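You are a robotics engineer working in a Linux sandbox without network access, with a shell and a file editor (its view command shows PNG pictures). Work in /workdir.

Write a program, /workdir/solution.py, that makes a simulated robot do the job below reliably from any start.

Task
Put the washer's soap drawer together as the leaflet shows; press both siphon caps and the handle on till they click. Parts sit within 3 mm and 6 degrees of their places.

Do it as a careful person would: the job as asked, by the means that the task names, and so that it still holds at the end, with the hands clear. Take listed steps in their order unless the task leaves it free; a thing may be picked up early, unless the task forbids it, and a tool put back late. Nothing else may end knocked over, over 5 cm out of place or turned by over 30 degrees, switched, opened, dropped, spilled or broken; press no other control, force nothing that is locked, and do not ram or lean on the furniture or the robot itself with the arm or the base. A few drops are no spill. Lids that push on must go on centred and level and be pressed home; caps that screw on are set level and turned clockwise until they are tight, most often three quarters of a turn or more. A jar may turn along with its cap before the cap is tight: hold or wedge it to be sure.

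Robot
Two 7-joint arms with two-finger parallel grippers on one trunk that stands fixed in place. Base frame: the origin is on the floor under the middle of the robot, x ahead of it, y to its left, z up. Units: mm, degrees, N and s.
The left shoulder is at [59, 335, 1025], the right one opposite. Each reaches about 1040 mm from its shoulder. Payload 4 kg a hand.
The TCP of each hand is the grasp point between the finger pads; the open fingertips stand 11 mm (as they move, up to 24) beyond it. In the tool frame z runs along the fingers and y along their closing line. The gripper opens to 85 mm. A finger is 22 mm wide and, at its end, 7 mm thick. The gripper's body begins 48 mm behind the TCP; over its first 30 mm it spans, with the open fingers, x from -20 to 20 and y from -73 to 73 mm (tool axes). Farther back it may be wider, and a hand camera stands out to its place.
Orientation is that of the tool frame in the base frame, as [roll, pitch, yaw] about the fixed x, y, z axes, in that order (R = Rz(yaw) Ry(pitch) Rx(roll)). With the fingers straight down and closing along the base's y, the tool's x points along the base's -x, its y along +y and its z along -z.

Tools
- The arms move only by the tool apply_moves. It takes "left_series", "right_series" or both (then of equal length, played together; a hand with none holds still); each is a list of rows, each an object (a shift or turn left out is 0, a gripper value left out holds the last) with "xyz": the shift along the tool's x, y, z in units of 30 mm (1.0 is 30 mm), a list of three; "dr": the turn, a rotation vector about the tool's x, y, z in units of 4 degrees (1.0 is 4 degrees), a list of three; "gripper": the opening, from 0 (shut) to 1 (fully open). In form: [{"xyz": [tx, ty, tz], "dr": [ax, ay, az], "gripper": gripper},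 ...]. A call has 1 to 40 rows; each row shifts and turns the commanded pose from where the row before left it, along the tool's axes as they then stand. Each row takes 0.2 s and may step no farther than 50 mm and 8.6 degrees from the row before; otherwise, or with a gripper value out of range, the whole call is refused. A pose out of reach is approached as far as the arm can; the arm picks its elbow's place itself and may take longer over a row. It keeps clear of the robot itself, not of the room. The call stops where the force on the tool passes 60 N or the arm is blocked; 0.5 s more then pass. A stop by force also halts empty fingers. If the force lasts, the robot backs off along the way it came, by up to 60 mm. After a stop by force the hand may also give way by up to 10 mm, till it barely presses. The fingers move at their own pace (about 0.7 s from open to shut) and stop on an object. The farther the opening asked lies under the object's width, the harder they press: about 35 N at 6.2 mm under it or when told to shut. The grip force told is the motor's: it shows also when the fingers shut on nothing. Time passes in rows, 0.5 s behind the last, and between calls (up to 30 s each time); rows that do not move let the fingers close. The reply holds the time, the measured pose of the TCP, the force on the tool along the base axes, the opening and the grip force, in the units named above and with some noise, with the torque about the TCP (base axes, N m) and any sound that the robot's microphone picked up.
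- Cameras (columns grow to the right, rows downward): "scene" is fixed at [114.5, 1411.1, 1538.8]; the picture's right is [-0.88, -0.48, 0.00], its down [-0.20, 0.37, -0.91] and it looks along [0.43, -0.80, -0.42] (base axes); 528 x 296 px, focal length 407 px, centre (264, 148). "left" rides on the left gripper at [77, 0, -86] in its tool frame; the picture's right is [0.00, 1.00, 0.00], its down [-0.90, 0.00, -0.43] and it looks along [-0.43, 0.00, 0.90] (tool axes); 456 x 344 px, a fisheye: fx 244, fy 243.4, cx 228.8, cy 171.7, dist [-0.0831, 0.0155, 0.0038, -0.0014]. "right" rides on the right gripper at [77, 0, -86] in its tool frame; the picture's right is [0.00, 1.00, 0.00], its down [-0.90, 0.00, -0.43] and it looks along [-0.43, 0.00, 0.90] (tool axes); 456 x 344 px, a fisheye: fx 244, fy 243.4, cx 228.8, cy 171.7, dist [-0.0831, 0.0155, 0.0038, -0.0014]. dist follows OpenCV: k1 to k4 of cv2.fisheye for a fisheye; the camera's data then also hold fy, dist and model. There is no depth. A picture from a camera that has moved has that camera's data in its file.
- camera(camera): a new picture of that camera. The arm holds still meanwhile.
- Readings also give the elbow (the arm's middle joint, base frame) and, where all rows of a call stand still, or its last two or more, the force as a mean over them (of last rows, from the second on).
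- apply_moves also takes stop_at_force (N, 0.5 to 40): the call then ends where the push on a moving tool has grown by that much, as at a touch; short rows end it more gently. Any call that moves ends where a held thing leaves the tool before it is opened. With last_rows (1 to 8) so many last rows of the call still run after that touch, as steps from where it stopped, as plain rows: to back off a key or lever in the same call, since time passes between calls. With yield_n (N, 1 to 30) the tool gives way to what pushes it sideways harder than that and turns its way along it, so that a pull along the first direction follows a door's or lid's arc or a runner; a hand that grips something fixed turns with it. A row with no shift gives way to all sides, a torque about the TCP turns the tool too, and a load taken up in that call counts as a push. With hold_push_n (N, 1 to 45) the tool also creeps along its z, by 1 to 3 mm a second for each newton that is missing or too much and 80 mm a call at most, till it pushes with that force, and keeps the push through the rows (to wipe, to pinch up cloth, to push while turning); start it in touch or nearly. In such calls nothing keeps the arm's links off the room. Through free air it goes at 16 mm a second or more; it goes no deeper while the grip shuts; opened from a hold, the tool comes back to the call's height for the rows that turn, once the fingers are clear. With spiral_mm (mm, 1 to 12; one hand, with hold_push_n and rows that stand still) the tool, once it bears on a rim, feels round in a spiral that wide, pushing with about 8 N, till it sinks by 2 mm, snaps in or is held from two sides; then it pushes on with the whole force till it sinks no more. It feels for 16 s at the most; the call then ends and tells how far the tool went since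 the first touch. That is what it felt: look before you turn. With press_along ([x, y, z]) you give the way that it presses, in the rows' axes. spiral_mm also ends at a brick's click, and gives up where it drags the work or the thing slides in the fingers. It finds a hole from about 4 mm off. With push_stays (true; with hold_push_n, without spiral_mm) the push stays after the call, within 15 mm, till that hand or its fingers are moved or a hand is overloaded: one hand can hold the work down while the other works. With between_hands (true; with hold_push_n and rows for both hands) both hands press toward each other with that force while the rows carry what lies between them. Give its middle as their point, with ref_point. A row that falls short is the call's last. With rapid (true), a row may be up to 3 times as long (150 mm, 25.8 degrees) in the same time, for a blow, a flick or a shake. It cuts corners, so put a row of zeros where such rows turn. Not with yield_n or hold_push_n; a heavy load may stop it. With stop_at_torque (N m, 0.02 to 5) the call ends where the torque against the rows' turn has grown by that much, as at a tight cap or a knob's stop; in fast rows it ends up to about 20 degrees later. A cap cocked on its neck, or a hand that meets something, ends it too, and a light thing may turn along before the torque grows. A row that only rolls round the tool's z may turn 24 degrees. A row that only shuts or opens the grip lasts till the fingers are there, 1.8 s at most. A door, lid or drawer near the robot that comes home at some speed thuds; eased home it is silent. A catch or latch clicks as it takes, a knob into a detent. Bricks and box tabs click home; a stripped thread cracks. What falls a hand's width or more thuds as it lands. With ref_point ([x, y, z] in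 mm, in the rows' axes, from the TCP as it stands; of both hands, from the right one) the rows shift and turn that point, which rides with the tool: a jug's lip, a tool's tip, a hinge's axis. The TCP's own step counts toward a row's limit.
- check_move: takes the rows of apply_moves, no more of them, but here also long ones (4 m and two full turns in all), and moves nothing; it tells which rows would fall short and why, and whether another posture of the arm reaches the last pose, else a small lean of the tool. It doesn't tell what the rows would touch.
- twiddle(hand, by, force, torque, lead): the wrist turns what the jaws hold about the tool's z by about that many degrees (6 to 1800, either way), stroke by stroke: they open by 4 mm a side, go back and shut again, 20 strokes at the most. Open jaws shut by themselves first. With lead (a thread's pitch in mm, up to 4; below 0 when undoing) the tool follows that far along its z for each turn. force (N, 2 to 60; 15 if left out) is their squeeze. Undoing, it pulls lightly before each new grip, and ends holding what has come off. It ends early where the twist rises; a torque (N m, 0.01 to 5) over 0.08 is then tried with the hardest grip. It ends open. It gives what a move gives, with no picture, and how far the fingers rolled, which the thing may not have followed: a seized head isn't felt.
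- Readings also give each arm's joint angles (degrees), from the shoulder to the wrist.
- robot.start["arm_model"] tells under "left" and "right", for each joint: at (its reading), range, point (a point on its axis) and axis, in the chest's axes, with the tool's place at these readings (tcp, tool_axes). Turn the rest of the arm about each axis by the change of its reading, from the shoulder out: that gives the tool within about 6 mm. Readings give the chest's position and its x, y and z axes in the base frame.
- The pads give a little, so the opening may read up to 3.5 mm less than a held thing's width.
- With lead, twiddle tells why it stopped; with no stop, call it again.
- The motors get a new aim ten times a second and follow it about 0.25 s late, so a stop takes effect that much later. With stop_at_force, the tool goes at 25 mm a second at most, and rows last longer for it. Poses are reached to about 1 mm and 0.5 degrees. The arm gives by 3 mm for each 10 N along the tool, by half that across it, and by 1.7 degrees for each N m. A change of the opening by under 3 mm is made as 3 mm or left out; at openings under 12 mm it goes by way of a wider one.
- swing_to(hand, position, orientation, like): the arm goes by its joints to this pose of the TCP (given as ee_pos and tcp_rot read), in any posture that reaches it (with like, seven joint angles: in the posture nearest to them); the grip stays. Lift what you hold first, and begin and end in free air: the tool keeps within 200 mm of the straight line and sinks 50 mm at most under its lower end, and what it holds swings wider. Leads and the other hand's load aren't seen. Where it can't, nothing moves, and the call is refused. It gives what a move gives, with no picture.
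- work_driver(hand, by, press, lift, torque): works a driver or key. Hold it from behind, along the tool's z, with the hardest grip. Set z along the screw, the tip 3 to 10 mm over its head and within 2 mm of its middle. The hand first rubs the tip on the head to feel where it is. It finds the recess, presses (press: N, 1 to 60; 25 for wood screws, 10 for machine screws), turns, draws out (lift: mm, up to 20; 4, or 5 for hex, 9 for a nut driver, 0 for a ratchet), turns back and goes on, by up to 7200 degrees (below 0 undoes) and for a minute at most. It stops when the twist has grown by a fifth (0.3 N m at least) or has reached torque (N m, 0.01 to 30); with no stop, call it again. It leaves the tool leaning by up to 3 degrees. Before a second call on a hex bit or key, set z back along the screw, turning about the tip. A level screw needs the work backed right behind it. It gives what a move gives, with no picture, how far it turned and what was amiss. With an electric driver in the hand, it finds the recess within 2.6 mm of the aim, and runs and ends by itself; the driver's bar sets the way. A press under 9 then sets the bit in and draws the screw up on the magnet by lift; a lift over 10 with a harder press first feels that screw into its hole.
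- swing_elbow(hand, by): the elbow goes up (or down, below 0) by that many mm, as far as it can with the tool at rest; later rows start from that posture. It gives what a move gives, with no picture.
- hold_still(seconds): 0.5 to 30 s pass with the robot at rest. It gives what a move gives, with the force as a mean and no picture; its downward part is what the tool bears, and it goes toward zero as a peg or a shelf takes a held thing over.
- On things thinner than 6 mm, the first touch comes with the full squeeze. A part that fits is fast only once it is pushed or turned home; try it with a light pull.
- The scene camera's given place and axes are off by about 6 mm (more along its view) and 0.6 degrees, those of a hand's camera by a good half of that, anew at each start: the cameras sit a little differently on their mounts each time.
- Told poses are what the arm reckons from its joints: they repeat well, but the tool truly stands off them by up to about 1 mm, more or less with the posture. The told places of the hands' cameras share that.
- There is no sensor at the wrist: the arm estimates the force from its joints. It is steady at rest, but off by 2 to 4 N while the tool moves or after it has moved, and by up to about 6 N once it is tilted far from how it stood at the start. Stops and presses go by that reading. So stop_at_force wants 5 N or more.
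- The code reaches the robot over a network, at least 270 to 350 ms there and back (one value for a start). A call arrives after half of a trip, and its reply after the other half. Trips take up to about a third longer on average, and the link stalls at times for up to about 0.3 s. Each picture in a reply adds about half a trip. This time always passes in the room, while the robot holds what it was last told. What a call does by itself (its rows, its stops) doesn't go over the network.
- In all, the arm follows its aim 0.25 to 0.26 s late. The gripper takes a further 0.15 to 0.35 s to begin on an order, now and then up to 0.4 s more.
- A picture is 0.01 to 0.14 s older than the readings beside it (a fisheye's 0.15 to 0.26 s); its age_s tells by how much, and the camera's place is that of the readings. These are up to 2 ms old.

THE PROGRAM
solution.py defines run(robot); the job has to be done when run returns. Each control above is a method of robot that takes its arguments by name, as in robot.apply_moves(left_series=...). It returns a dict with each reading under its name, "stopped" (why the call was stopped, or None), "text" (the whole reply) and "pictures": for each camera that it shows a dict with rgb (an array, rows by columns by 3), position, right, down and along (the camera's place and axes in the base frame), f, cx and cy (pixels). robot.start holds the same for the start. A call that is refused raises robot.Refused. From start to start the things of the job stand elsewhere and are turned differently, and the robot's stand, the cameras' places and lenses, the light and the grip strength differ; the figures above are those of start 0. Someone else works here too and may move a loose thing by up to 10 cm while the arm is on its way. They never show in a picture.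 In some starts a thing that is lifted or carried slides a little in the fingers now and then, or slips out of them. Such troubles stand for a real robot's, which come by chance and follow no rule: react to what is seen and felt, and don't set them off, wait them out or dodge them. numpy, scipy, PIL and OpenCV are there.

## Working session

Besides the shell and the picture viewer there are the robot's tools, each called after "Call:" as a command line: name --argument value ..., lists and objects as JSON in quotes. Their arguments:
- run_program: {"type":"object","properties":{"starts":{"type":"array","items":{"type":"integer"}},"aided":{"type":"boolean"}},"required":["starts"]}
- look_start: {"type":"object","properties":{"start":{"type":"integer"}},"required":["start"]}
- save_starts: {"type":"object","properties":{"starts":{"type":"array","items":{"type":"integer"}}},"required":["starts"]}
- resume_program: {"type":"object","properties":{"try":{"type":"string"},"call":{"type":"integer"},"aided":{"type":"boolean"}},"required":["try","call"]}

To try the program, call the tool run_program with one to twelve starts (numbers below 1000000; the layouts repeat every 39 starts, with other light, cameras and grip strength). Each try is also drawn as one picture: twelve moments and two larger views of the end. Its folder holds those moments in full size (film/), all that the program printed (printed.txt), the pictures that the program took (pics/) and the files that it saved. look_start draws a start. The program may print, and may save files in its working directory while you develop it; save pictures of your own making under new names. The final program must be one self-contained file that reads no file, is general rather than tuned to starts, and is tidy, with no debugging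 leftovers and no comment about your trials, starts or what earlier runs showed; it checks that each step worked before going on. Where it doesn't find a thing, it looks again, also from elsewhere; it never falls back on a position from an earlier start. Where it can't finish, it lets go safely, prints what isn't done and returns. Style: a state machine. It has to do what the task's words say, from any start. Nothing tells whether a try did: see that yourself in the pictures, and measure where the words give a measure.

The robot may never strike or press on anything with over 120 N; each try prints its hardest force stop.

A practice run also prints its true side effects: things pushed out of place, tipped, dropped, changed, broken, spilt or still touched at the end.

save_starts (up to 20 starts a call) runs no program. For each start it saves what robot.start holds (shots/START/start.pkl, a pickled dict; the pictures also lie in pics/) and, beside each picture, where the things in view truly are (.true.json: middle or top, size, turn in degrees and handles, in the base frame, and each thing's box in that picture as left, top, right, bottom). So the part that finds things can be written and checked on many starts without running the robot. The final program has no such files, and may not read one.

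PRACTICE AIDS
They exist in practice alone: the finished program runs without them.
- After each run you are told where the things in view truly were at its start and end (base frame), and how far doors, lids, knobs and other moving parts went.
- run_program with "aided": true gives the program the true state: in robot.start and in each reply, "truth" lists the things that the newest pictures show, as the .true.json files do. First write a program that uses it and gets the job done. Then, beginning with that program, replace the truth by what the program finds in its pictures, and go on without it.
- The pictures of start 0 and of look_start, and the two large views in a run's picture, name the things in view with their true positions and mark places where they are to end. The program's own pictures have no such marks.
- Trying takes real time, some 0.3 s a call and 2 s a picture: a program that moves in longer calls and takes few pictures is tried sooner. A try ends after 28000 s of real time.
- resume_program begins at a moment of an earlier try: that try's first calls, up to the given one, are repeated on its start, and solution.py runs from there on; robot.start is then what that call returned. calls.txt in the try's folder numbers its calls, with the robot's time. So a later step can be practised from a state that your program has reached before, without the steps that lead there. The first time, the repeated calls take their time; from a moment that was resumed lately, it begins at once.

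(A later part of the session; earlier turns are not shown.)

```bash
cd /workdir; cat src/10_head* src/20_shapes*
```

```text
"""Puts the washer's soap drawer together in the order of the leaflet.

Every part is found in the hand cameras' pictures by fitting its drawing to them, and is
measured again in the fingers, just over its place, before it is put in.  A state machine
(class Job) takes each part through find, take, aim, fit and check.  Units: mm, degrees, N.
"""
import copy
import heapq
import itertools
from collections import namedtuple
from functools import cached_property, lru_cache, partial

import cv2
import numpy as np
from scipy.linalg import block_diag
from scipy.spatial import cKDTree
from scipy.spatial.distance import cdist
from scipy.spatial.transform import Rotation


class Trouble(Exception):
    """A step did not work out; the state machine looks again."""


# ------------------------------------------------------------------ poses (4 x 4 matrices)

X, Y, Z = np.eye(3)


def unit(vector):
    return vector / (np.linalg.norm(vector, axis=-1, keepdims=True) + 1e-12)


def pose(position=(0, 0, 0), axes=np.eye(3)):
    result = np.eye(4)
    result[:3, :3], result[:3, 3] = axes, position
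    return result


def shift(x=0.0, y=0.0, z=0.0):
    return pose((x, y, z))


def turn(axis, degrees, about=np.zeros(3)):
    axes = Rotation.from_rotvec(unit(np.asarray(axis, float)) * degrees, degrees=True).as_matrix()
    return pose(about - axes @ about, axes)


def inverse(frame):
    return pose(-frame[:3, :3].T @ frame[:3, 3], frame[:3, :3].T)


def carry(frame, points):
    return np.asarray(points, float) @ frame[:3, :3].T + frame[:3, 3]


def nudge(steps):
    """Pose, or poses, of six numbers each: a shift and a rotation vector."""
    steps = np.asarray(steps, float)
    result = np.tile(np.eye(4), steps.shape[:-1] + (1, 1))
    result[..., :3, :3] = Rotation.from_rotvec(steps[..., 3:], degrees=True).as_matrix()
    result[..., :3, 3] = steps[..., :3]
    return result


def offset(origin, frame):
    """The six numbers that lead from one pose to another, in the axes of the first."""
    step = inverse(origin) @ frame
    return np.r_[step[:3, 3], Rotation.from_matrix(step[:3, :3]).as_rotvec(degrees=True)]


def apart(one, other):
    """Distance and angle between two poses."""
    step = offset(one, other)
    return np.linalg.norm(step[:3]), np.linalg.norm(step[3:])


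def angle(one, other):
    return np.degrees(np.arccos(np.clip(unit(one) @ unit(other), -1, 1)))


def frame_of(position, z_axis, y_hint):
    z_axis = unit(np.asarray(z_axis, float))
    x_axis = unit(np.cross(y_hint, z_axis))
    return pose(position, np.column_stack([x_axis, np.cross(z_axis, x_axis), z_axis]))


def above(tool, height):
    """A tool pose raised in the plane of its fingers, so that they slide off what they stand round."""
    return pose(unit(Z - tool[2, 1] * tool[:3, 1]) * height) @ tool


def heading(azimuth, elevation=0.0):
    a, e = np.radians([azimuth, elevation])
    return np.array([np.cos(a) * np.cos(e), np.sin(a) * np.cos(e), np.sin(e)])


# ------------------------------------------------------------------ shapes

def spread(low, high, spacing):
    count = max(1, int(round((high - low) / spacing)))
    return low + (np.arange(count) + 0.5) * (high - low) / count, (high - low) / count


def circle(radius, spacing):
    turns, _ = spread(0, 2 * np.pi, min(spacing / radius, 0.5))
    return np.column_stack([np.cos(turns), np.sin(turns), 0 * turns])


class Shape:
    """Boxes (x0, x1, y0, y1, z0, z1), rods along z (x, y, z0, z1, radius) and the mouths of
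    holes (middle, outward normal, radius)."""

    def __init__(self, boxes=(), rods=(), holes=(), spacing=3.0):
        self.boxes = np.sort(np.array(boxes, float).reshape(-1, 3, 2), axis=2)
        self.rods, self.holes, self.spacing = list(rods), list(holes), spacing
        spans = list(self.boxes) + [[(x - r, x + r), (y - r, y + r), (a, b)] for x, y, a, b, r in rods]
        self.low, self.high = np.min(spans, axis=(0, 2)), np.max(spans, axis=(0, 2))
        self.middle, self.size = (self.low + self.high) / 2, np.linalg.norm(self.high - self.low)

    def distance(self, points):
        """Signed distance of points from the surface."""
        best = np.full(len(points), np.inf)
        overs = [np.maximum(box[:, 0] - points, points - box[:, 1]) for box in self.boxes]
        overs += [np.column_stack([np.hypot(points[:, 0] - x, points[:, 1] - y) - r,
                                   np.maximum(a - points[:, 2], points[:, 2] - b)])
                  for x, y, a, b, r in self.rods]
        for over in overs:
            best = np.minimum(best, np.linalg.norm(np.maximum(over, 0), axis=1) + np.minimum(over.max(1), 0))
        return best

    def entry(self, eye, rays, grown=0.0):
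        """How far each ray from the eye runs before it enters the shape."""
        def slabs(low, high, reciprocal):
            first, second = (low - grown - eye) * reciprocal, (high + grown - eye) * reciprocal
            return np.minimum(first, second), np.maximum(first, second)

        result = np.full(len(rays), np.inf)
        reciprocal = 1 / np.where(np.abs(rays) < 1e-9, 1e-9, rays)
        near, far = slabs(self.low, self.high, reciprocal)
        close = np.flatnonzero((near.max(1) < far.min(1)) & (far.min(1) > 0))
        rays, reciprocal, best = rays[close], reciprocal[close], result[close]
        spans = []
        for box in self.boxes:
            near, far = slabs(box[:, 0], box[:, 1], reciprocal)
            spans.append((near.max(1), far.min(1)))
        for x, y, a, b, r in self.rods:
            near, far = slabs(np.full(3, a), np.full(3, b), reciprocal)
            start, square = eye[:2] - (x, y), (rays[:, :2] ** 2).sum(1) + 1e-12
            mid = -(rays[:, :2] @ start) / square
            half = np.sqrt(np.maximum(mid ** 2 - (start @ start - (r + grown) ** 2) / square, 0))
            spans.append((np.maximum(near[:, 2], mid - half), np.minimum(far[:, 2], mid + half)))
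        for near, far in spans:
            best = np.where((near < far) & (near > 0), np.minimum(best, near), best)
        result[close] = best
        return result

    @cached_property
    def skin(self):
        """Points on the surface, and their normals scaled by the area each stands for."""
        points, normals = [], []
        for box, axis, side in itertools.product(self.boxes, range(3), (0, 1)):
            lines = [([box[k, side]], 1.0) if k == axis else spread(*box[k], self.spacing) for k in range(3)]
            points.append(np.array(list(itertools.product(*[line for line, _ in lines]))))
            area = np.prod([step for _, step in lines])
            normals.append(np.tile(np.eye(3)[axis] * (2 * side - 1) * area, (len(points[-1]), 1)))
        for x, y, a, b, r in self.rods:
            heights, step = spread(a, b, self.spacing)
            ring = circle(r, self.spacing)
            points += [ring * r + (x, y, z) for z in heights]
            normals += [ring * 2 * np.pi * r / len(ring) * step] * len(heights)
            radii, step = spread(0, r, self.spacing)
            for radius, (z, sign) in itertools.product(radii, ((a, -1), (b, 1))):
                ring = circle(radius, self.spacing)
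                points.append(ring * radius + (x, y, z))
                normals.append(np.tile(Z * sign * 2 * np.pi * radius / len(ring) * step, (len(ring), 1)))
        points, normals = np.vstack(points), np.vstack(normals)
        keep = self.distance(points + 0.1 * unit(normals)) > 0.05
        return points[keep], normals[keep]

    @cached_property
    def creases(self):
        """Points on the sharp outer edges, with the normals of the faces that meet there."""
        found = []
        for box, axis, i, j in itertools.product(self.boxes, range(3), (0, 1), (0, 1)):
            a, b = (axis + 1) % 3, (axis + 2) % 3
            line, _ = spread(*box[axis], self.spacing * 0.7)
            points = np.zeros((len(line), 3))
            points[:, axis], points[:, a], points[:, b] = line, box[a, i], box[b, j]
            found.append(np.broadcast_arrays(points, np.eye(3)[a] * (2 * i - 1), np.eye(3)[b] * (2 * j - 1)))
        for x, y, a, b, r in self.rods:
            ring = circle(r, self.spacing * 0.5)
            found += [np.broadcast_arrays(ring * r + (x, y, z), ring, Z * sign) for z, sign in ((a, -1), (b, 1))]
        points, first, second = (np.vstack(column) for column in zip(*found))
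        keep = np.all([self.distance(points + 0.2 * side) > 0.05
                       for side in (first + second, first - second, second - first)], axis=0)
        found = [(points[keep], first[keep], second[keep])]
        for middle, normal, r in self.holes:
            ring = circle(r, self.spacing * 0.5) @ frame_of(middle, normal, (1, 2, 3))[:3, :3].T
            found.append(np.broadcast_arrays(ring * r + middle, -ring, np.asarray(normal, float)))
        return [np.vstack(column) for column in zip(*found)]

    @cached_property
    def hull(self):
        """Points that stand for the shape when it is kept clear of other things."""
        return np.vstack([self.skin[0], self.creases[0]])

    def edges(self, eye):
        """Edge points that face the eye, their directions, and which lie on the outline."""
        points, first, second = self.creases
        facing = [((eye - points) * normal).sum(1) > 0 for normal in (first, second)]
        keep = facing[0] | facing[1]
        found = [(points[keep], np.cross(first, second)[keep], (facing[0] ^ facing[1])[keep])]
        for x, y, a, b, r in self.rods:
            toward = np.r_[eye[:2] - (x, y), 0]
            share = min(r / (np.linalg.norm(toward) + 1e-9), 1.0)
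            heights, _ = spread(a, b, self.spacing * 0.5)
            for sign in (-1, 1):
                normal = unit(toward) * share + np.cross(Z, unit(toward)) * sign * np.sqrt(1 - share ** 2)
                line = normal * r + (x, y, 0) + heights[:, None] * Z
                line = line[self.distance(line + 0.2 * normal) > 0.05]
                found.append((line, np.tile(Z, (len(line), 1)), np.ones(len(line), bool)))
        return [np.concatenate(column) for column in zip(*found)]


class Lines:
    """Straight edges (x0, x1, y0, y1, z0, z1) that hide nothing."""

    def __init__(self, spans):
        ends = np.array(spans, float).reshape(-1, 1, 3, 2)
        self.points = (ends[..., 0] + (ends[..., 1] - ends[..., 0]) * np.linspace(0.15, 0.85, 12)[:, None]).reshape(-1, 3)
        self.ways = unit(ends[:, 0, :, 1] - ends[:, 0, :, 0]).repeat(12, axis=0)

    def entry(self, eye, rays, grown=0.0):
        return np.full(len(rays), np.inf)

    def edges(self, eye):
        return self.points, self.ways, np.ones(len(self.points), bool)


class Body:
    """A shape at a place in the base frame."""

    def __init__(self, shape, place, colour=None):
        self.shape, self.pose, self.colour = shape, place, colour

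    @property
    def middle(self):
        return carry(self.pose, self.shape.middle)

    def entry(self, eye, rays, grown=0.0):
        return self.shape.entry(carry(inverse(self.pose), eye), rays @ self.pose[:3, :3], grown)


def clearance(points, bodies, enough=12.0):
    """The least distance from the points to the bodies, told up to 'enough'."""
    least = enough
    for body in bodies:
        local = carry(inverse(body.pose), points)
        local = local[((local > body.shape.low - least) & (local < body.shape.high + least)).all(1)]
        if len(local):
            least = min(least, body.shape.distance(local).min())
    return least


def mirrored(boxes, axis):
    boxes = np.array(boxes, float).reshape(-1, 3, 2)
    twins = boxes.copy()
    twins[:, axis] *= -1
    return [box.ravel() for box in np.vstack([boxes, twins])]


def cheeks(x, y, length, inner, outer, height, along=0):
    """Two blocks with a gap between them that runs along x (0) or y (1)."""
    spans = [[(-length / 2, length / 2), (side * inner, side * outer)] for side in (-1, 1)]
    return [(*np.add(span[along], x), *np.add(span[1 - along], y), *height) for span in spans]


# ------------------------------------------------------------------ the drawings of the kit
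# The board's frame lies in the middle of its top, with the leaflet toward +x and the drawer's
# front toward +y.  The frames of the parts lie in the middle of their feet.

NEAR_SLOTS, FAR_SLOTS, ROW = (20, -50), (40, -85), 34
POSTS = ((-ROW, 50), (-ROW, -15))
FLOOR, RIM, POST_TOP = 4.0, 56.0, 30.0
CAP_LENGTH, CAP_RADIUS = 38.0, 11.0
HOLE_HEIGHT, PEG_LENGTH = 46.0, 7.0
PLATE_RACKS = ((-15, -290), (85, -210), (-15, -210), (85, -290))

BOARD = Shape([(-140, 140, -340, 340, -10, 0)], spacing=6)
TABLE = Shape([(-155, 480, -385, 385, -40, -10)], spacing=20)
SURROUNDS = Shape(mirrored([(-155, 900, 530, 900, -40, 170)], 1), spacing=100)
RACKS = Shape(
    [box for x, y in PLATE_RACKS for box in cheeks(x, y, 40, 2.5, 8.5, (0, 12))]
    + [box for y in (-35, 65) for box in cheeks(-100, y, 30, 2.5, 8.5, (0, 12), along=1)]
    + [box for x in (-15, 115) for box in cheeks(x, 304, 24, 4.5, 10.5, (0, 14))]
    + [box for y in (-90, 50) for box in cheeks(55, y, 40, 70.5, 76.5, (0, 12), along=1)]
    + [(25, 85, -146.5, -140.5, 0, 12), (13, 107, 198, 222, 0, 10)])
LEAFLET = Shape([(0, 4, -210, 210, 0, 305)], spacing=8)
LEAFLET_STANDS = shift(163, 0, -10) @ turn(Y, 30)
SHELL = Shape(
    mirrored([(66, 70, -120, 120, 0, RIM)], 0) + mirrored([(-70, 70, 116, 120, 0, RIM)], 1)
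    + [(-70, 70, -120, 120, 0, FLOOR), (-35, 35, 120, 124.5, 0, 54), (-45, 45, 124.5, 128, 0, 54),
       (-51, 51, 120, 128, 0, 4)]
    + [box for y in NEAR_SLOTS for box in cheeks(-63, y, 6, 2.5, 5.5, (FLOOR, 48))]
    + [box for y in FAR_SLOTS for box in cheeks(63, y, 6, 2.5, 5.5, (FLOOR, 48))]
    + [box for y in (-113, 113) for box in cheeks(0, y, 6, 2.5, 5.5, (FLOOR, 48), along=1)],
    rods=[(x, y, FLOOR, POST_TOP, 4.2) for x, y in POSTS])
SHELL_STANDS = shift(55, -20)
CAP = Shape(rods=[(0, 0, 0, CAP_LENGTH - 2, CAP_RADIUS), (0, 0, CAP_LENGTH - 2, CAP_LENGTH, CAP_RADIUS - 1.8)])
LONG_DIVIDER = Shape(
    [(-115.5, 115.5, -2, 2, 0, 52), (-33, 3, -2, 2, 52, 70)]
    + [box for x in NEAR_SLOTS for box in cheeks(x, 5, 6, 2.5, 5.5, (2, 45), along=1)]
    + [box for x in FAR_SLOTS for box in cheeks(x, -5, 6, 2.5, 5.5, (2, 45), along=1)])
TAB = (-12.5, 12.5, -2, 2, 48, 68)
PLATE = Shape([(-31.3, 31.3, -2, 2, 0, 48), TAB], spacing=2.5)
SIEVE = Shape([(-31.3, 31.3, -2, 2, 0, 7), TAB, (-31.3, 31.3, -2, 2, 41, 48)] + mirrored([(23.5, 31.3, -2, 2, 7, 41)], 0),
              spacing=2.5)
COVER = Shape([(-47, 47, -35, 35, 6, 9), (-29, -4, -5, 5, 9, 25), (-42, -39, -30, 30, 0, 6), (41, 44, -30, 30, 0, 6)],
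              holes=[((23, 0, 9), Z, 16)])
PANEL = Shape(
    [(-80, 80, -4, 4, 0, 80)] + mirrored([(45.5, 51, -12, -4, 4, 52), (38, 51, -12, -8.5, 4, 52)], 0),
    holes=[((x, 4, HOLE_HEIGHT), Y, 3.5) for x in (-35, 35)])
HANDLE = Shape([(-50, 50, -8, 8, 23, 35)], spacing=2.5,
               rods=[rod for x in (-35, 35) for rod in ((x, 0, PEG_LENGTH, 23, 7), (x, 0, 0, PEG_LENGTH, 3))])


# ------------------------------------------------------------------ the hand, in its tool frame

FULL_OPENING = 85.0
EYE = pose((77, 0, -86), np.column_stack([Y, heading(180, -25.5), heading(180, 64.5)]))
OPEN_PADS = Lines(mirrored([(-11.1, 8.4, 42.7, 42.7, 10.2, 10.2), (-11.1, -11.1, 42.7, 42.7, -25, 10.2),
                            (8.4, 8.4, 42.8, 51.3, 10.2, 10.2), (8.4, 8.4, 45.9, 45.9, -25, 10.2)], 1))


def fingertip(opening):
    """How far the fingertips stand beyond the TCP."""
    return np.sqrt(57.0 ** 2 - (opening / 2 - 6.5) ** 2) - 33.0


@lru_cache(maxsize=None)
def hand_shape(opening):
    half, tip = opening / 2, fingertip(opening)
    knuckle, crank = np.array([half + 25, tip - 50]), np.array([56 + opening / 7, -64 - opening * 0.28])
    boxes = [(-11, 11, half, half + 7.5, tip - 37.5, tip), (-8, 8, half, half + 14, tip - 38, tip - 5),
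             (-14, 14, half + 2, half + 17, tip - 50, tip - 37), (-14, 14, half + 2, half + 26, tip - 55, tip - 42)]
    for share in np.linspace(0, 1, 6):
        y, z = knuckle + (crank - knuckle) * share
        boxes.append((-14, 14, y - 7, y + 7, z - 7, z + 7))
        y, z = (half + 10) * (1 - share) + 13 * share, (tip - 55) * (1 - share) - 80 * share
        boxes.append((-19, 19, y - 7, y + 7, z - 7, z + 7))
    return Shape(mirrored(boxes, 1) + [(-20, 20, -28, 28, -70, -48), (-20, 20, -44, 44, -100, -62),
                                       (-59, -30, -16, 16, -122, -79), (62, 99, -17, 17, -115, -79),
                                       (35, 65, -17, 17, -126, -100), (35, 84, -47, 47, -168, -141)],
                 rods=[(0, 0, -320, -98, 42)], spacing=6)
```

```bash
cd /workdir; cat src/30_vision*
```

```text
# ------------------------------------------------------------------ pictures

def play(shifts, turns, axes=np.eye(3)):
    """How far a pose may be off, along and about three axes."""
    return block_diag(axes * shifts, axes * turns)


STEADY_VIEW, LOOSE_MOUNT = play(0.35, 0.08), play((3, 3, 6), 0.4)
FAR_OFF = 1e4
Evidence = namedtuple("Evidence", "view likeness depth")


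def sample(image, pixels, method=cv2.INTER_LINEAR):
    """Values of an image at a two-dimensional array of pixels."""
    pixels = pixels.astype(np.float32)
    return cv2.remap(image, pixels[..., 0], pixels[..., 1], method)


def in_sight(eye, points, bodies, grown=-0.1):
    """Which of the points have none of the bodies between them and the eye."""
    rays, reach = unit(points - eye), np.linalg.norm(points - eye, axis=1)
    seen = np.ones(len(points), bool)
    for body in bodies:
        seen[seen] = body.entry(eye, rays[seen], grown) > reach[seen] - 0.5
    return seen


class View:
    """A hand camera's picture, the place it was taken from, and the hands that hide part of it."""

    def __init__(self, picture, arm, tool, hands, steady=STEADY_VIEW):
        self.picture, self.rgb = picture, np.asarray(picture["rgb"], np.float32)
        self.focal = np.array([picture["f"], picture.get("fy", picture["f"])])
        self.centre = np.array([picture["cx"], picture["cy"]])
        self.lens = np.r_[np.asarray(picture["dist"], float)[::-1], 1.0]
        self.arm, self.told, self.hands = arm, tool @ EYE, hands
        self.drift, self.steady, self.casts = np.zeros(6), steady, {}

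    @property
    def pose(self):
        return self.told @ nudge(self.arm.mount + self.drift)

    @property
    def eye(self):
        return self.pose[:3, 3]

    def project(self, points):
        local = carry(inverse(self.pose), points)
        across = np.hypot(local[..., 0], local[..., 1]) + 1e-9
        theta = np.minimum(np.arctan2(across, local[..., 2]), 1.5)
        scale = theta * np.polyval(self.lens, theta ** 2) / across
        return self.centre + self.focal * local[..., :2] * scale[..., None]

    def rays(self, pixels):
        flat = (pixels - self.centre) / self.focal
        radius = np.linalg.norm(flat, axis=-1, keepdims=True) + 1e-9
        theta = radius
        for _ in range(8):
            theta = radius / np.polyval(self.lens, theta ** 2)
        return np.concatenate([flat / radius * np.sin(theta), np.cos(theta)], axis=-1) @ self.pose[:3, :3].T

    def framed(self, pixels, border=4):
        size = np.array(self.rgb.shape[1::-1])
        return (((pixels > border) & (pixels < size - 1 - border)).all(-1)
                & (np.linalg.norm((pixels - self.centre) / self.focal, axis=-1) < 0.95))

    def sees(self, points, bodies):
        """Which of the points lie in the picture with nothing in front of them."""
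        seen = self.framed(self.project(points))
        seen[seen] = in_sight(self.eye, points[seen], self.hands, 1.5)
        seen[seen] = in_sight(self.eye, points[seen], bodies)
        return seen

    @cached_property
    def grid(self):
        """Every second pixel of every second row."""
        rows, columns = self.rgb.shape[:2]
        return np.stack(np.meshgrid(np.arange(0.5, columns, 2), np.arange(0.5, rows, 2)), axis=-1)

    def depth(self, bodies, grown):
        """For each pixel, how far off the nearest of these bodies is."""
        nearest = np.full(self.grid.shape[:2], FAR_OFF, np.float32)
        for body in bodies:
            key = body.shape, body.pose.tobytes(), grown
            if key not in self.casts:
                self.casts[key] = body.entry(self.eye, self.rays(self.grid).reshape(-1, 3), grown).astype(np.float32)
            nearest = np.minimum(nearest, self.casts[key].reshape(nearest.shape))
        return nearest.repeat(2, 0).repeat(2, 1)

    def covered(self, bodies, grown):
        return self.depth(bodies, grown) < FAR_OFF

    @property
    def blind(self):
        return self.covered(self.hands, 1.0) | ~self.framed(self.grid, 0).repeat(2, 0).repeat(2, 1)

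    def likeness(self, colour):
        """For each pixel, from -1 to 1, whether it has this colour."""
        rgb = cv2.GaussianBlur(self.rgb, (0, 0), 0.6) / self.arm.white
        light = rgb.mean(2)
        red, green, blue = np.moveaxis(rgb / (3 * light[..., None] + 0.06), 2, 0)
        greenish, reddish = green - (red + blue) / 2, red - blue
        margins = {
            "wood": ((reddish - 0.1) / 0.04, (light - 0.2) / 0.05),
            "blue": ((-reddish - 0.13) / 0.08,),
            "green": ((greenish - 0.1) / 0.03, (green - red - 0.04) / 0.03),
            "orange": ((reddish - 0.37) / 0.05, (red - green - 0.18) / 0.04, (light - 0.15) / 0.04),
            "black": ((0.25 - light) / 0.07,),
            "grey": ((0.1 - np.abs(reddish)) / 0.04, (0.02 - greenish) / 0.012, (light - 0.16) / 0.05),
        }[colour]
        return np.clip(np.min(margins, axis=0), -1, 1).astype(np.float32)

    def evidence(self, colour, table, known):
        """The likeness over the table, left open where a known body could pass for a thing of that colour."""
        result = cv2.morphologyEx(self.likeness(colour), cv2.MORPH_CLOSE, np.ones((3, 3)), iterations=2)
        alike = self.covered([body for body in known if body.colour in (colour, "any")], 2.0)
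        result[self.blind | (result > 0) & (alike | ~self.covered([table], 14.0))] = 0
        return Evidence(self, result, self.depth(known, 0.5))

    def edges(self, body, bodies):
        """The edge points of a body that this picture can show, and their normals in it."""
        points, ways, outline = body.shape.edges(carry(inverse(body.pose), self.eye))
        world = carry(body.pose, points)
        seen = self.sees(world, bodies) & (np.linalg.norm(world - self.eye, axis=1) < 520)
        pixels = self.project(world)
        along = self.project(carry(body.pose, points + 0.5 * ways)) - pixels
        if (seen & outline).any():
            seen &= outline | (cKDTree(pixels[seen & outline]).query(pixels)[0] > 3.5)
        seen &= np.linalg.norm(along, axis=1) > 0.1
        return points[seen], unit(along[seen])[:, ::-1] * (-1, 1)

    def nearest_edges(self, pixels, normals, reach):
        """Along each normal: how far off the likeliest edge lies, and how strong it is."""
        steps = np.arange(-reach - 1, reach + 1.01, 0.25)
        line = pixels[:, None] + normals[:, None] * steps[:, None]
        beside = (normals[:, ::-1] * (-1, 1))[:, None]
        profile = sum(sample(self.rgb, line + side * beside, cv2.INTER_CUBIC) for side in (-1, 0, 1)) / 3
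        slope = np.linalg.norm(profile[:, 4:] - profile[:, :-4], axis=2) / np.sqrt(3)
        before, middle, after, steps = slope[:, :-2], slope[:, 1:-1], slope[:, 2:], steps[3:-3]
        merit = np.where((middle >= before) & (middle > after), middle * np.exp(-(steps / reach) ** 2), 0)
        best = np.arange(len(pixels)), merit.argmax(1)
        curve = np.minimum(before[best] - 2 * middle[best] + after[best], -1e-6)
        distance = steps[best[1]] + np.clip(0.125 * (before[best] - after[best]) / curve, -0.25, 0.25)
        return distance, np.where(merit[best] > 0, middle[best], 0)


def view_of_pads(views):
    """The mean of one camera's pictures, in which only its open fingers stay sharp, in the tool's frame."""
    picture = dict(views[0].picture, rgb=np.mean([view.rgb for view in views], axis=0))
    return View(picture, views[0].arm, np.eye(4), [], STEADY_VIEW / 20)


def silhouette(view, colour):
    """A view in which the only edges are the borders of one colour."""
    twin = copy.copy(view)
    twin.rgb = np.repeat(cv2.GaussianBlur(view.likeness(colour), (0, 0), 1.0)[..., None] * 60, 3, axis=2)
    return twin


def fit_edges(views, free, fixed, others=(), reaches=(4, 3, 2, 1.5, 1.5), mounts=False):
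    """Moves the free bodies ({body: its play}) and the cameras until the edges of the free and
    the fixed bodies lie on those in the pictures."""
    arms = list({view.arm.name: view.arm for view in views}.values()) if mounts else []
    owners = list(free) + list(views) + arms
    column = {owner: slice(6 * i, 6 * i + 6) for i, owner in enumerate(owners)}
    plays = block_diag(*free.values(), *[view.steady for view in views], *[LOOSE_MOUNT] * len(arms))
    stiffness = np.linalg.inv(plays @ plays.T)
    state = np.concatenate([np.zeros(6)] * len(free) + [view.drift for view in views] + [arm.mount for arm in arms])
    starts = {body: (pose(body.middle), pose(-body.middle) @ body.pose) for body in free}
    bodies = list(free) + list(fixed)

    def leverage(frame, points, gradient):
        return np.hstack([gradient @ frame[:3, :3],
                          np.radians(np.cross(points - frame[:3, 3], gradient) @ frame[:3, :3])])

    for round_, reach in enumerate(reaches):
        if round_ % 2 == 0:
            edges = [(view, body, *view.edges(body, bodies + list(others))) for view in views for body in bodies]
        matches = []
        for view, body, points, normals in edges:
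            if len(points):
                pixels = view.project(carry(body.pose, points))
                distance, strength = view.nearest_edges(pixels, normals, reach)
                matches.append((view, body, points, normals, pixels + normals * distance[:, None],
                                np.clip((strength - 3) / 15, 0, 1)))
        for _ in range(3):
            normal, pull = stiffness.copy(), -stiffness @ state
            for view, body, points, normals, targets, trust in matches:
                world = carry(body.pose, points)
                pixels = view.project(world[None] + np.vstack([np.zeros(3), np.eye(3) * 0.1])[:, None])
                miss = ((targets - pixels[0]) * normals).sum(1)
                gradient = ((pixels[1:] - pixels[0]) * normals).sum(2).T / 0.1
                rows = np.zeros((len(points), len(state)))
                rows[:, column[view]] = -leverage(view.pose, world, gradient)
                if mounts:
                    rows[:, column[view.arm]] = rows[:, column[view]]
                if body in free:
                    rows[:, column[body]] = leverage(pose(body.middle), world, gradient)
                weight = 2 * trust / (1 + (miss / max(0.4, reach / 3)) ** 2) ** 2
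                normal += rows.T @ (rows * weight[:, None])
                pull += rows.T @ (weight * miss)
            state = state + np.linalg.solve(normal, pull)
            for body, (pivot, start) in starts.items():
                body.pose = pivot @ nudge(state[column[body]]) @ start
            for view in views:
                view.drift = state[column[view]]
            for arm in arms:
                arm.mount = state[column[arm]]


def support(views, body, others):
    """The share of a body's edges that the pictures bear out, and how many were in sight."""
    hits = []
    for view in views:
        points, normals = view.edges(body, [body] + list(others))
        if len(points):
            distance, strength = view.nearest_edges(view.project(carry(body.pose, points)), normals, 2)
            hits.extend((np.abs(distance) < 0.8) & (strength > 4))
    return (np.mean(hits) if hits else 0.0), len(hits)


def coverage(evidence, shape, poses):
    """For each pose of a shape: how much of it is seen in its colour, and how much in another (1 is all of it)."""
    points, normals = shape.skin
    every = max(1, len(points) // 300)
    picks = np.random.default_rng(0).permutation(len(points))[::every]
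    world = points[picks] @ poses[:, :3, :3].transpose(0, 2, 1) + poses[:, None, :3, 3]
    normals = normals[picks] @ poses[:, :3, :3].transpose(0, 2, 1)
    right, wrong, usual = 0.0, 0.0, 0.0
    for view, likeness, depth in evidence:
        toward, pixels = view.eye - world, view.project(world)
        distance = np.linalg.norm(toward, axis=2)
        area = np.maximum((toward * normals).sum(2), 0) / distance ** 3
        seen = area * sample(likeness, pixels) * (distance < sample(depth, pixels, cv2.INTER_NEAREST) + 3)
        right, wrong = right + np.maximum(seen, 0).sum(1), wrong - np.minimum(seen, 0).sum(1)
        usual = usual + area.sum(1).mean()
    return right / usual, wrong / usual


def climb(merit, start, spreads, middle, rounds=6, count=80, settle=lambda poses: poses):
    """Random search for the pose of most merit near a start, by shifts along the base's axes and turns about 'middle'."""
    random, best = np.random.default_rng(1), start
    for round_ in range(rounds):
        steps = random.normal(size=(count, 6)) * np.asarray(spreads, float) * 0.7 ** round_
        steps[0] = 0
        pivot = pose(carry(best, middle))
        poses = settle(pivot @ nudge(steps) @ inverse(pivot) @ best)
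        best = poses[merit(poses).argmax()]
    return best


def find_mount(view, pads):
    """Sets where a camera sits on its hand, by its picture of the finger pads."""
    tries = []
    for guess in itertools.product((-4, 0, 4), (-5, 0, 5), (-12, -6, 0, 6, 12)):
        view.arm.mount = np.r_[guess, 0.0, 0.0, 0.0]
        fit_edges([view], {}, [pads], reaches=(6, 4, 2), mounts=True)
        tries.append((support([view], pads, [])[0], view.arm.mount))
    view.arm.mount = max(tries, key=lambda found: found[0])[1]


def overhead(view, image, frame, xs, ys):
    """An image as it falls on the plane z = 0 of a frame; its rows run along x."""
    grid = np.stack(np.meshgrid(xs, ys, [0.0], indexing="ij"), axis=-1)[:, :, 0]
    return sample(image, view.project(carry(frame, grid)))


def find_board(views):
    """The board's rough pose: wood of its size, with the pale shell at its place on it."""
    cell = 8.0
    xs, ys = np.arange(0, 1100, cell), np.arange(-900, 900, cell)
    maps = [np.where(view.blind, 0, view.likeness("wood")).astype(np.float32) for view in views]
    across, along = np.meshgrid(np.arange(-36, 37) * cell, np.arange(-54, 55) * cell, indexing="ij")
    best = (-1.0, None)
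    for height in np.arange(650, 851, 10.0):
        plan = sum(overhead(view, wood, shift(z=height), xs, ys) for view, wood in zip(views, maps))
        for yaw in range(-24, 25, 3):
            x, y, _ = np.moveaxis(carry(turn(Z, -yaw), np.stack([across, along, 0 * along], -1)), -1, 0)
            beyond = np.maximum(np.abs(x) - BOARD.high[0], np.abs(y) - BOARD.high[1])
            pattern = np.where(beyond < -30, 0.2, np.where(beyond < 0, 1.0, np.where(beyond < 30, -1.0, 0.0)))
            pattern[(np.abs(x - SHELL_STANDS[0, 3]) < 60) & (np.abs(y - SHELL_STANDS[1, 3]) < 110)] = -0.5
            match = cv2.matchTemplate(plan, pattern.astype(np.float32), cv2.TM_CCORR) / np.abs(pattern).sum()
            row, column = np.unravel_index(match.argmax(), match.shape)
            if match.max() > best[0]:
                best = match.max(), shift(xs[row + 36], ys[column + 54], height) @ turn(Z, yaw)
    return best[1] if best[0] > 0.3 else None
```

```bash
cd /workdir; cat src/40_arm* src/50_parts*
```

```text
# ------------------------------------------------------------------ the arms

UPPER_ARM, FOREARM, WRIST = 421.0, 314.0, 309.0
FOREARM_SHAPE = Shape(rods=[(0, 0, -45, FOREARM, 48)], spacing=15)


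def blend(start, end, step=30.0, turn_step=7.5):
    """Poses in even steps along the straight way from one pose to another."""
    way = offset(start, end)
    count = max(1, int(np.ceil(max(np.linalg.norm(way[:3]) / step, np.linalg.norm(way[3:]) / turn_step) - 1e-6)))
    return list(start @ nudge(np.arange(1, count + 1)[:, None] / count * way))


class Arm:
    """One arm: its reach, its moves, its camera and the part it holds."""

    def __init__(self, robot, name, readings):
        self.robot, self.name, self.readings = robot, name, readings
        self.side = 1 if name == "left" else -1
        self.shoulder = np.array([59.0, 335.0 * self.side, 1025.0])
        self.mount, self.white = np.zeros(6), np.full(3, 210, np.float32)
        self.aim, self.load, self.hold, self.way_back, self.clicks = self.tool, None, None, None, 0

    def reading(self, key):
        return np.asarray(self.readings[f"{self.name}_{key}"], float)

    @property
    def tool(self):
        return pose(self.reading("ee_pos"), Rotation.from_euler("xyz", self.reading("tcp_rot"), degrees=True).as_matrix())

    @property
    def opening(self):
        return float(np.clip(self.reading("opening"), 0, FULL_OPENING))

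    @property
    def hand(self):
        return Body(hand_shape(round(self.opening)), self.tool)

    @property
    def limbs(self):
        wrist = carry(self.tool, -WRIST * Z)
        return [self.hand, Body(FOREARM_SHAPE, frame_of(wrist, self.reading("elbow") - wrist, (1, 2, 3)))]

    def joints(self, tools):
        """Where the wrist and the elbow will be at these tool poses."""
        wrist = tools[..., :3, 3] - WRIST * tools[..., :3, 2]
        span = wrist - self.shoulder
        reach = np.linalg.norm(span, axis=-1, keepdims=True)
        along = np.minimum((UPPER_ARM ** 2 - FOREARM ** 2 + reach ** 2) / (2 * reach), UPPER_ARM)
        outward = unit(np.cross(Z, span)) * self.side
        up = unit(np.cross(span, outward)) * self.side
        return wrist, self.shoulder + unit(span) * along + (0.988 * up + 0.155 * outward) * np.sqrt(UPPER_ARM ** 2 - along ** 2)

    def bones(self, tool):
        """Points along the middle of the arm, from the back of the hand to the shoulder."""
        corners = [carry(tool, -130 * Z), *self.joints(tool), self.shoulder]
        return np.vstack([np.linspace(start, end, 9) for start, end in zip(corners, corners[1:])])

    def posture(self, tools):
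        """For tool poses: the wrist's distance from the shoulder, its bend, its hinge and its twist."""
        (wrist, elbow), forward = self.joints(tools), tools[..., :3, 2]
        forearm = unit(wrist - elbow)
        hinge = unit(np.cross(forward, forearm))
        bend = np.degrees(np.arccos(np.clip((forearm * forward).sum(-1), -1, 1)))
        twist = np.degrees(np.arctan2((hinge * tools[..., :3, 0]).sum(-1), (hinge * tools[..., :3, 1]).sum(-1)))
        return np.linalg.norm(wrist - self.shoulder, axis=-1), bend, hinge, twist

    def trespass(self, tools):
        """How far the wrist would be over on the other arm's side."""
        return np.maximum(-self.side * (tools[..., 1, 3] - WRIST * tools[..., 1, 2]), 0)

    def slack(self, tools):
        """Roughly how many degrees the tightest joint has to spare at these tool poses."""
        tools = np.asarray(tools)
        reach, bend, _, twist = self.posture(tools)
        return np.min([(724 - reach) / 2, (reach - 280) / 2, bend - 20, 111 - bend, 158 - np.abs(twist),
                       (270 - self.trespass(tools)) / 3], axis=0)

    def sweep(self, corners):
        """Poses along straight lines through the corners; the wrist untwists the way it can."""
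        poses, all_twists = [], self.posture(np.array(corners))[3]
        all_twists[0] += 360 * np.round((self.side * self.reading("joint angles")[6] - all_twists[0]) / 360)
        for start, end, twists in zip(corners, corners[1:], zip(all_twists, all_twists[1:])):
            stride = 30.0 if self.load else 42.0
            count = 1 + int(max(apart(start, end)[0] / stride, angle(start[:3, 2], end[:3, 2]) / 4,
                                abs(twists[1] - twists[0]) / 7))
            for share in np.arange(1, count + 1) / count:
                between = start + (end - start) * share
                hinge = self.posture(frame_of(between[:3, 3], between[:3, 2], (1, 2, 3)))[2]
                poses.append(frame_of(between[:3, 3], between[:3, 2], hinge)
                             @ turn(Z, twists[0] + (twists[1] - twists[0]) * share))
        return poses

    def call(self, rows, **options):
        reply = self.robot.apply_moves(**{f"{self.name}_series": rows}, **options)
        self.readings.update(reply)
        self.clicks += any("heard" in line and ("snap" in line or "click" in line) for line in reply["text"].splitlines())
        if self.load:
            self.load.pose = self.tool @ inverse(self.hold)
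        return reply["stopped"]

    def rows(self, poses, step, turn_step):
        steps = [self.aim]
        for target in poses:
            steps += blend(steps[-1], target, step, turn_step)
        ways = [offset(before, after) for before, after in zip(steps, steps[1:])]
        return [{"xyz": (way[:3] / 30).tolist(), "dr": (way[3:] / 4).tolist()} for way in ways]

    def follow(self, poses, step=45.0, turn_step=8.4, **options):
        """Runs through the poses; returns why it was stopped, or None."""
        rows, stopped = self.rows(poses, step, turn_step) + [{}, {}], None
        while rows and not stopped:
            stopped, rows = self.call(rows[:40], **options), rows[40:]
        self.aim = self.tool if stopped else poses[-1]
        if self.load and not self.holding():
            raise Trouble(f"the {self.load.name} left the fingers")
        return stopped

    def move(self, poses, step=45.0, within=2.5):
        """A move through free air, which has to arrive; what is left over is taken out once."""
        stopped = self.follow(poses, step)
        distance, degrees = apart(self.tool, poses[-1])
        if not stopped and within < max(distance, 2 * degrees) < 15:
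            self.aim = self.tool
            stopped = self.follow(poses[-1:])
            distance, degrees = apart(self.tool, poses[-1])
        if stopped or distance > 4 or degrees > 2:
            self.aim = self.tool
            raise Trouble(f"the {self.name} hand did not get to its place ({stopped or 'out of reach'})")

    def trim(self, target):
        self.move([target], within=0.9)

    def push(self, way, force, depth=45.0):
        """Pushes harder step by step, giving way to the side, till something clicks; then it eases off."""
        rest, clicks, start = self.reading("force"), self.clicks, self.tool
        for _ in range(20):
            felt = self.reading("force") - rest
            if self.clicks > clicks or -felt @ way > force or (self.tool - start)[:3, 3] @ way > depth:
                break
            if self.follow([pose(3 * way + 0.3 * (felt - way * (felt @ way))) @ self.aim]):
                break
        self.follow([self.tool], step=8)
        return self.clicks > clicks

    def set_fingers(self, opening):
        self.call([{"gripper": min(opening / FULL_OPENING, 1.0)}, {}, {}])

    def open_round(self, width, gap):
        self.set_fingers(max(width + 2 * gap, 13))

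    def grasp(self, part, width):
        self.set_fingers(0)
        if not self.holding() or not -4.5 < self.opening - width < 2.5:
            raise Trouble(f"the fingers did not get hold of the {part.name}")

    def holding(self):
        return self.opening > 0.8 and self.reading("grasp_force") > 8
# ------------------------------------------------------------------ the parts

Grip = namedtuple("Grip", "hold width cost")
LEANS = (0, -10, 10, -20, 20, -30, 30)
STEEP_LEANS = (0, -15, 15, -30, 30, -38, 38, -45, 45, -52, 52)
HALF_TURN = turn(Z, 180)


def pinches(point, closing, approach, width, depth, leans=(0,), cost=0.0):
    """Grips on a point of a part, leant about the closing line, with the camera on either side.
    The lowest corner of the fingertips goes 'depth' beyond the point."""
    for lean, side in itertools.product(leans, (1, -1)):
        forward = carry(turn(closing, lean), approach)
        beyond = (depth - 11 * abs(np.sin(np.radians(lean)))) / np.cos(np.radians(lean))
        tcp = np.asarray(point, float) - (fingertip(width) - beyond) * forward
        yield Grip(frame_of(tcp, forward, side * closing), width, cost + 0.15 * abs(lean))


def plate_grips(thickness, rims, spans):
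    """Grips on a plate in the xz plane: on its faces at points of its rim (x, z, the way in),
    and from edge to edge (x, z, closing line, width)."""
    grips = [grip for x, z, inward in rims for grip in pinches((x, 0, z), Y, inward, thickness, 7, STEEP_LEANS[:5])]
    return grips + [grip for (x, z, closing, width), side, depth in itertools.product(spans, (-1, 1), (thickness / 2 - 0.5, 7))
                    for grip in pinches((x, 0, z), closing, side * Y, width, depth, (0, -8, 8), 12 - depth)]


def corner_first(half, side, top, lean):
    """The way into a gap that is a millimetre wider than the part: one corner dips in and is
    laid against its wall, and the other then swings down past the opposite wall."""
    leant = turn(Y, side * lean, about=side * half * X)
    touch = side * (1.0 - 4.5 * np.tan(np.radians(lean)))
    return [shift(-side * 2.5, 0, top + 7) @ leant, shift(-side * 2.5, 0, top - 4.5) @ leant,
            shift(touch, 0, top - 4.5) @ leant, shift(side, 0, top - 4.5), shift(0, 0, top - 8)]


class Part(Body):
    """A part of the kit: how it can lie, how it is held, and how it goes to its place.
    Its goal is given in the frame of its base; it goes there against its own z."""

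    rests = (turn(X, 90), turn(X, -90))
    twins = (np.eye(4),)
    clicks = passes = False

    def __init__(self, name, shape, colour, base, goal, rack=None):
        super().__init__(shape, None, colour)
        self.name, self.base, self.goal, self.rack = name, base, goal, rack
        self.fitted = self.clicked = False

    @property
    def down(self):
        """The way down, in the part's own axes."""
        return -self.pose[2, :3]

    @property
    def place(self):
        return self.base.pose @ self.goal

    def level(self):
        """Takes out a tilt of a few degrees, since a part that nearly lies flat does lie flat."""
        down = unit(np.where(np.abs(self.down) < 0.09, 0, self.down))
        self.pose = self.pose @ turn(np.cross(down, self.down), angle(down, self.down), self.shape.middle)

    def marks(self, up_to=np.inf):
        """Some points on it, up to a height over its foot, that a picture of it should show."""
        points = self.shape.creases[0]
        points = points[points[:, 2] <= up_to]
        return carry(self.pose, points[::1 + len(points) // 30])

    def sides(self):
        """For each picture that is taken before it is gripped, the sides to take it from."""
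        return [[heading(azimuth, 80) for azimuth in range(0, 360, 90)], [heading(azimuth, 45) for azimuth in range(0, 360, 30)]]

    def sides_for_aiming(self):
        return [self.place[:3, 1] * side + 0.7 * Z for side in (-1, 1)]

    def grips(self):
        """Grips with which it can go to its place."""
        raise NotImplementedError

    def loose_grips(self):
        """Grips with which it can be put down elsewhere or passed to the other hand."""
        raise NotImplementedError

    def set_downs(self):
        """Ways to put it down from which it is easier to take, each with what it costs."""
        return [(rest, 0.0) for rest in self.rests]

    def prods(self):
        """Poses of the shut fingers just behind it, from which they can push it home."""
        return []

    def topples(self):
        """Whether it will lie down by itself when it is let go as it stands."""
        return False

    def entry_path(self):
        """The poses, counted from its goal, through which it is led in."""
        raise NotImplementedError

    def stations(self):
        """The shifts and turns, in the base frame, from its place to where it is held on the way in."""
        return self.place @ np.array([np.eye(4), shift(z=6) @ self.entry_path()[0]]) @ inverse(self.place)

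    def in_place(self):
        distance, degrees = self.miss()
        return distance < 2.4 and degrees < 4.8

    def engaged(self):
        """Whether it sits on its post or in its holes, pressed home or not."""
        x, y, z = carry(inverse(self.place), self.middle) - self.shape.middle
        return self.clicks and np.hypot(x, y) < 3.5 and z < PEG_LENGTH and self.miss()[1] < 9

    def miss(self):
        """How far it is from its place, in mm and in degrees."""
        centre = pose(self.shape.middle)
        return min((apart(self.place @ centre, self.pose @ twin @ centre) for twin in self.twins), key=sum)


class Cap(Part):
    """A siphon cap; its z runs from the open end to the closed one, and it lies on its +y side."""

    rests = (turn(X, -90), np.eye(4))
    twins = tuple(turn(Z, yaw) for yaw in range(0, 360, 30))
    clicks = True

    def sides(self):
        if abs(self.down[2]) > 0.8:
            return super().sides()
        return super().sides()[:1] + [[self.pose[:3, 2] * side + 0.8 * Z for side in (-1, 1)]]

    def sides_for_aiming(self):
        return [heading(azimuth, 42) for azimuth in (-90, -65, -40, 40, 65, 90)]

    def grips(self):
        return [grip for yaw in range(0, 180, 30)
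                for grip in pinches((0, 0, 26), heading(yaw), -Z, 2 * CAP_RADIUS, 6, LEANS[:5])]

    def loose_grips(self):
        if abs(self.down[2]) > 0.8:
            down = Z * np.sign(self.down[2])
            return [grip for yaw in range(0, 180, 30) for grip in
                    pinches(self.shape.middle - 4 * down, heading(yaw), down, 2 * CAP_RADIUS, 8, STEEP_LEANS)]
        grips = list(pinches(self.shape.middle, Z, Y, CAP_LENGTH, 8, LEANS, 12))
        for roll, height in itertools.product((0, -12, 12, -24, 24), (21, 27, 14, 32, 8, 37, 1)):
            down = carry(turn(Z, roll), Y)
            grips += pinches((0, 0, height), np.cross(Z, down), down, 2 * CAP_RADIUS, 8.5 - abs(roll) / 4,
                             STEEP_LEANS, 0.4 * abs(roll) + 0.4 * abs(height - 21))
        return grips

    def set_downs(self):
        return [(np.eye(4), 0.0), (turn(X, -90), 60.0)]

    def prods(self):
        return [grip for yaw in range(0, 180, 30) for grip in pinches((0, 0, CAP_LENGTH + 5), heading(yaw), -Z, 0, 0, LEANS[:5])]

    def entry_path(self):
        return [shift(z=POST_TOP - FLOOR + 5), shift(z=POST_TOP - FLOOR - 10)]

    def miss(self):
        return np.linalg.norm(carry(self.place, self.shape.middle) - self.middle), angle(self.place[:3, 2], self.pose[:3, 2])

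    def bore(self, view, others):
        """How plainly the picture shows the open end at z = 0 (above 0) or at the other end (below 0)."""
        for height, sign in ((0, 1), (CAP_LENGTH, -1)):
            middle, rim = (carry(self.pose, circle(1, 0.4) * radius + height * Z) for radius in (2.0, 7.8))
            facing = unit(view.eye - middle.mean(0)) @ self.pose[:3, 2] * -sign
            if facing > 0.4 and view.sees(np.vstack([middle, rim]), others).mean() > 0.85:
                inner, outer = (np.median(sample(view.rgb, view.project(ring)[None])[..., 2]) for ring in (middle, rim))
                return sign * np.clip((0.65 - inner / outer) / 0.2, -1, 1)
        return 0.0

    def orient(self, views, others):
        """Sets its frame by the open end; tells whether the pictures showed which end that is."""
        vote = sum(self.bore(view, others) for view in views)
        if vote < 0:
            self.pose = self.pose @ turn(X, 180, about=self.shape.middle)
        if abs(self.down[2]) < 0.8:
            self.pose = self.pose @ turn(Z, np.degrees(np.arctan2(-self.down[0], self.down[1])))
        return abs(vote) > 0.5


class Plate(Part):
    """A part that stands on its edge in a rack, and is held at the top by its faces."""

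    passes = True

    def sides(self):
        return [[self.pose[:3, 1] * side + 1.4 * Z for side in (-1, 1)]] if self.down[2] < -0.98 else super().sides()


class Divider(Plate):
    """A plate that is held by its tab and slides down between ribs."""

    twins = (np.eye(4), HALF_TURN)

    def grips(self):
        return list(pinches(self.shape.boxes[1].mean(1), Y, -Z, 4, 6.5, LEANS))

    def loose_grips(self):
        half = self.shape.high[0]
        return plate_grips(4, [(0, 61, -Z), (half - 7, 24, -X), (7 - half, 24, X), (0, 7, Z), (18, 7, Z), (-18, 7, Z)],
                           [(0, 24, X, 2 * half), (0, 12, X, 2 * half), (0, 34, X, 2 * half), (0, 34, Z, 68),
                            (25, 24, Z, 48), (-25, 24, Z, 48)])

    def entry_path(self):
        return corner_first(self.shape.high[0], np.sign(self.goal[0, 3]), RIM - FLOOR, 8.0)


class LongDivider(Divider):
    twins = (np.eye(4),)

    def loose_grips(self):
        return plate_grips(4, [(-15, 63, -Z), (-15, 7, Z), (70, 7, Z)], [(x, 26, Z, 52) for x in (30, 45, -60, 70)])

    def entry_path(self):
        return corner_first(self.shape.high[0], -1, RIM - FLOOR, 2.4)


class Cover(Part):
    rests = (np.eye(4),)

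    def sides_for_aiming(self):
        return [heading(azimuth, 28) for azimuth in range(0, 360, 30)]

    def grips(self):
        knob = self.shape.boxes[1].mean(1)
        return list(pinches(knob, Y, -Z, 10, 5, LEANS[:5])) + list(pinches(knob, X, -Z, 25, 5, LEANS[:5], 8))

    def loose_grips(self):
        return self.grips() + [grip for x, side, depth in itertools.product((0, 20, -20), (-1, 1), (2, 6))
                               for grip in pinches((x, 0, 7.5), Y, side * Z, 70, depth, STEEP_LEANS[:7], 15 - depth)]

    @property
    def passes(self):
        return self.down[2] > -0.7

    def entry_path(self):
        return [shift(z=14), shift(z=4)]


class Panel(Plate):
    def sides_for_aiming(self):
        return [-self.place[:3, 1] + 0.7 * Z]

    def grips(self):
        return [grip for x in (0, -20, 20) for grip in pinches((x, 0, 71), Y, -Z, 8, 9, LEANS[:5], abs(x))]

    def loose_grips(self):
        return plate_grips(8, [(0, 71, -Z), (0, 9, Z), (71, 40, -X), (-71, 40, X)], [(x, 40, Z, 80) for x in (-25, 25, -45, 45)])

    def entry_path(self):
        """One end is laid against the rail's face, and that end's hook goes over the rail first."""
        leant = turn(Y, 4.0, about=45.5 * X)
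        return [shift(2, 2.5, 62) @ leant, shift(2, 2.5, 51.2) @ leant, shift(2, -0.7, 51.2) @ leant,
                shift(2, -0.7, 46.5) @ leant, shift(-1.3, -0.7, 46.5) @ leant, shift(-1, -0.7, 46.5), shift(z=42)]


class Handle(Part):
    """Its z runs from the tips of the pegs to the back of the bar."""

    rests = (turn(X, 90), np.eye(4), turn(X, 180))
    twins = (np.eye(4), HALF_TURN)
    clicks = True

    def sides_for_aiming(self):
        return [heading(azimuth, 35) for azimuth in (40, 60, 120, 140)]

    def grips(self):
        return [grip for side in (-1, 1) for grip in pinches((0, 0, 29), Z, side * Y, 12, 1.0)]

    def loose_grips(self):
        grips, standing = [], abs(self.down[2]) > 0.75
        down = Z * np.sign(self.down[2]) if standing else Y * np.sign(self.down[1])
        for depth in (5, 1, -2.5):
            for x in (0, -14, 14, -54.5, 54.5):
                grips += pinches((x, 0, 29), Y if standing else Z, down, 16 if standing else 12, depth, LEANS[:5],
                                 0.3 * abs(x) + 2 * (5 - depth))
            for x in (-35, 35) if depth > 0 and not standing else ():
                grips += pinches((x, 0, 10.5), X, down, 14, depth + 1, LEANS[:3], 20 - 2 * depth)
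        return grips

    def set_downs(self):
        """Flat on its side; one that stands on its pegs is leant over until it will lie down."""
        if abs(self.down[2]) > 0.75:
            base = np.eye(4) if self.down[2] < 0 else turn(X, 180)
            return [(turn(X, lean) @ base, 0.0) for lean in ((-35, 35) if self.down[2] < 0 else (-50, 50))]
        return [(turn(X, -90) @ twin, 0.0) for twin in self.twins]

    def prods(self):
        return list(pinches((0, 0, 54), Z, Y * np.sign(self.down[1]), 0, 6))

    def topples(self):
        return 0.5 < abs(self.down[2]) < 0.9

    def entry_path(self):
        return [shift(z=PEG_LENGTH + 5), shift(z=PEG_LENGTH - 2.5)]


def kit(shell):
    """The parts in the order of the leaflet, with their goals and the racks in which they come."""
    racks = [shift(x, y) for x, y in PLATE_RACKS]
    panel = Panel("front panel", PANEL, "grey", shell, shift(0, 132.5, 0), shift(50, 304))
    return [Cap("siphon cap", CAP, "blue", shell, shift(x, y, FLOOR + 2)) for x, y in POSTS] + [
        LongDivider("long divider", LONG_DIVIDER, "grey", shell, shift(z=FLOOR) @ turn(Z, 90), shift(-100, -20) @ turn(Z, 90)),
        Divider("short divider", PLATE, "green", shell, shift(-ROW, NEAR_SLOTS[0], FLOOR), racks[1]),
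        Divider("short divider", PLATE, "green", shell, shift(-ROW, NEAR_SLOTS[1], FLOOR), racks[0]),
        Divider("sieve", SIEVE, "black", shell, shift(ROW, FAR_SLOTS[1], FLOOR), racks[2]),
        Divider("gel flap", PLATE, "orange", shell, shift(ROW, FAR_SLOTS[0], FLOOR), racks[3]),
        Cover("softener cover", COVER, "blue", shell, shift(-35, 73, RIM - 6) @ turn(Z, -90)),
        panel,
        Handle("handle", HANDLE, "grey", panel, shift(0, 4 - PEG_LENGTH, HOLE_HEIGHT) @ turn(X, -90), shift(60, 210, 3))]
```

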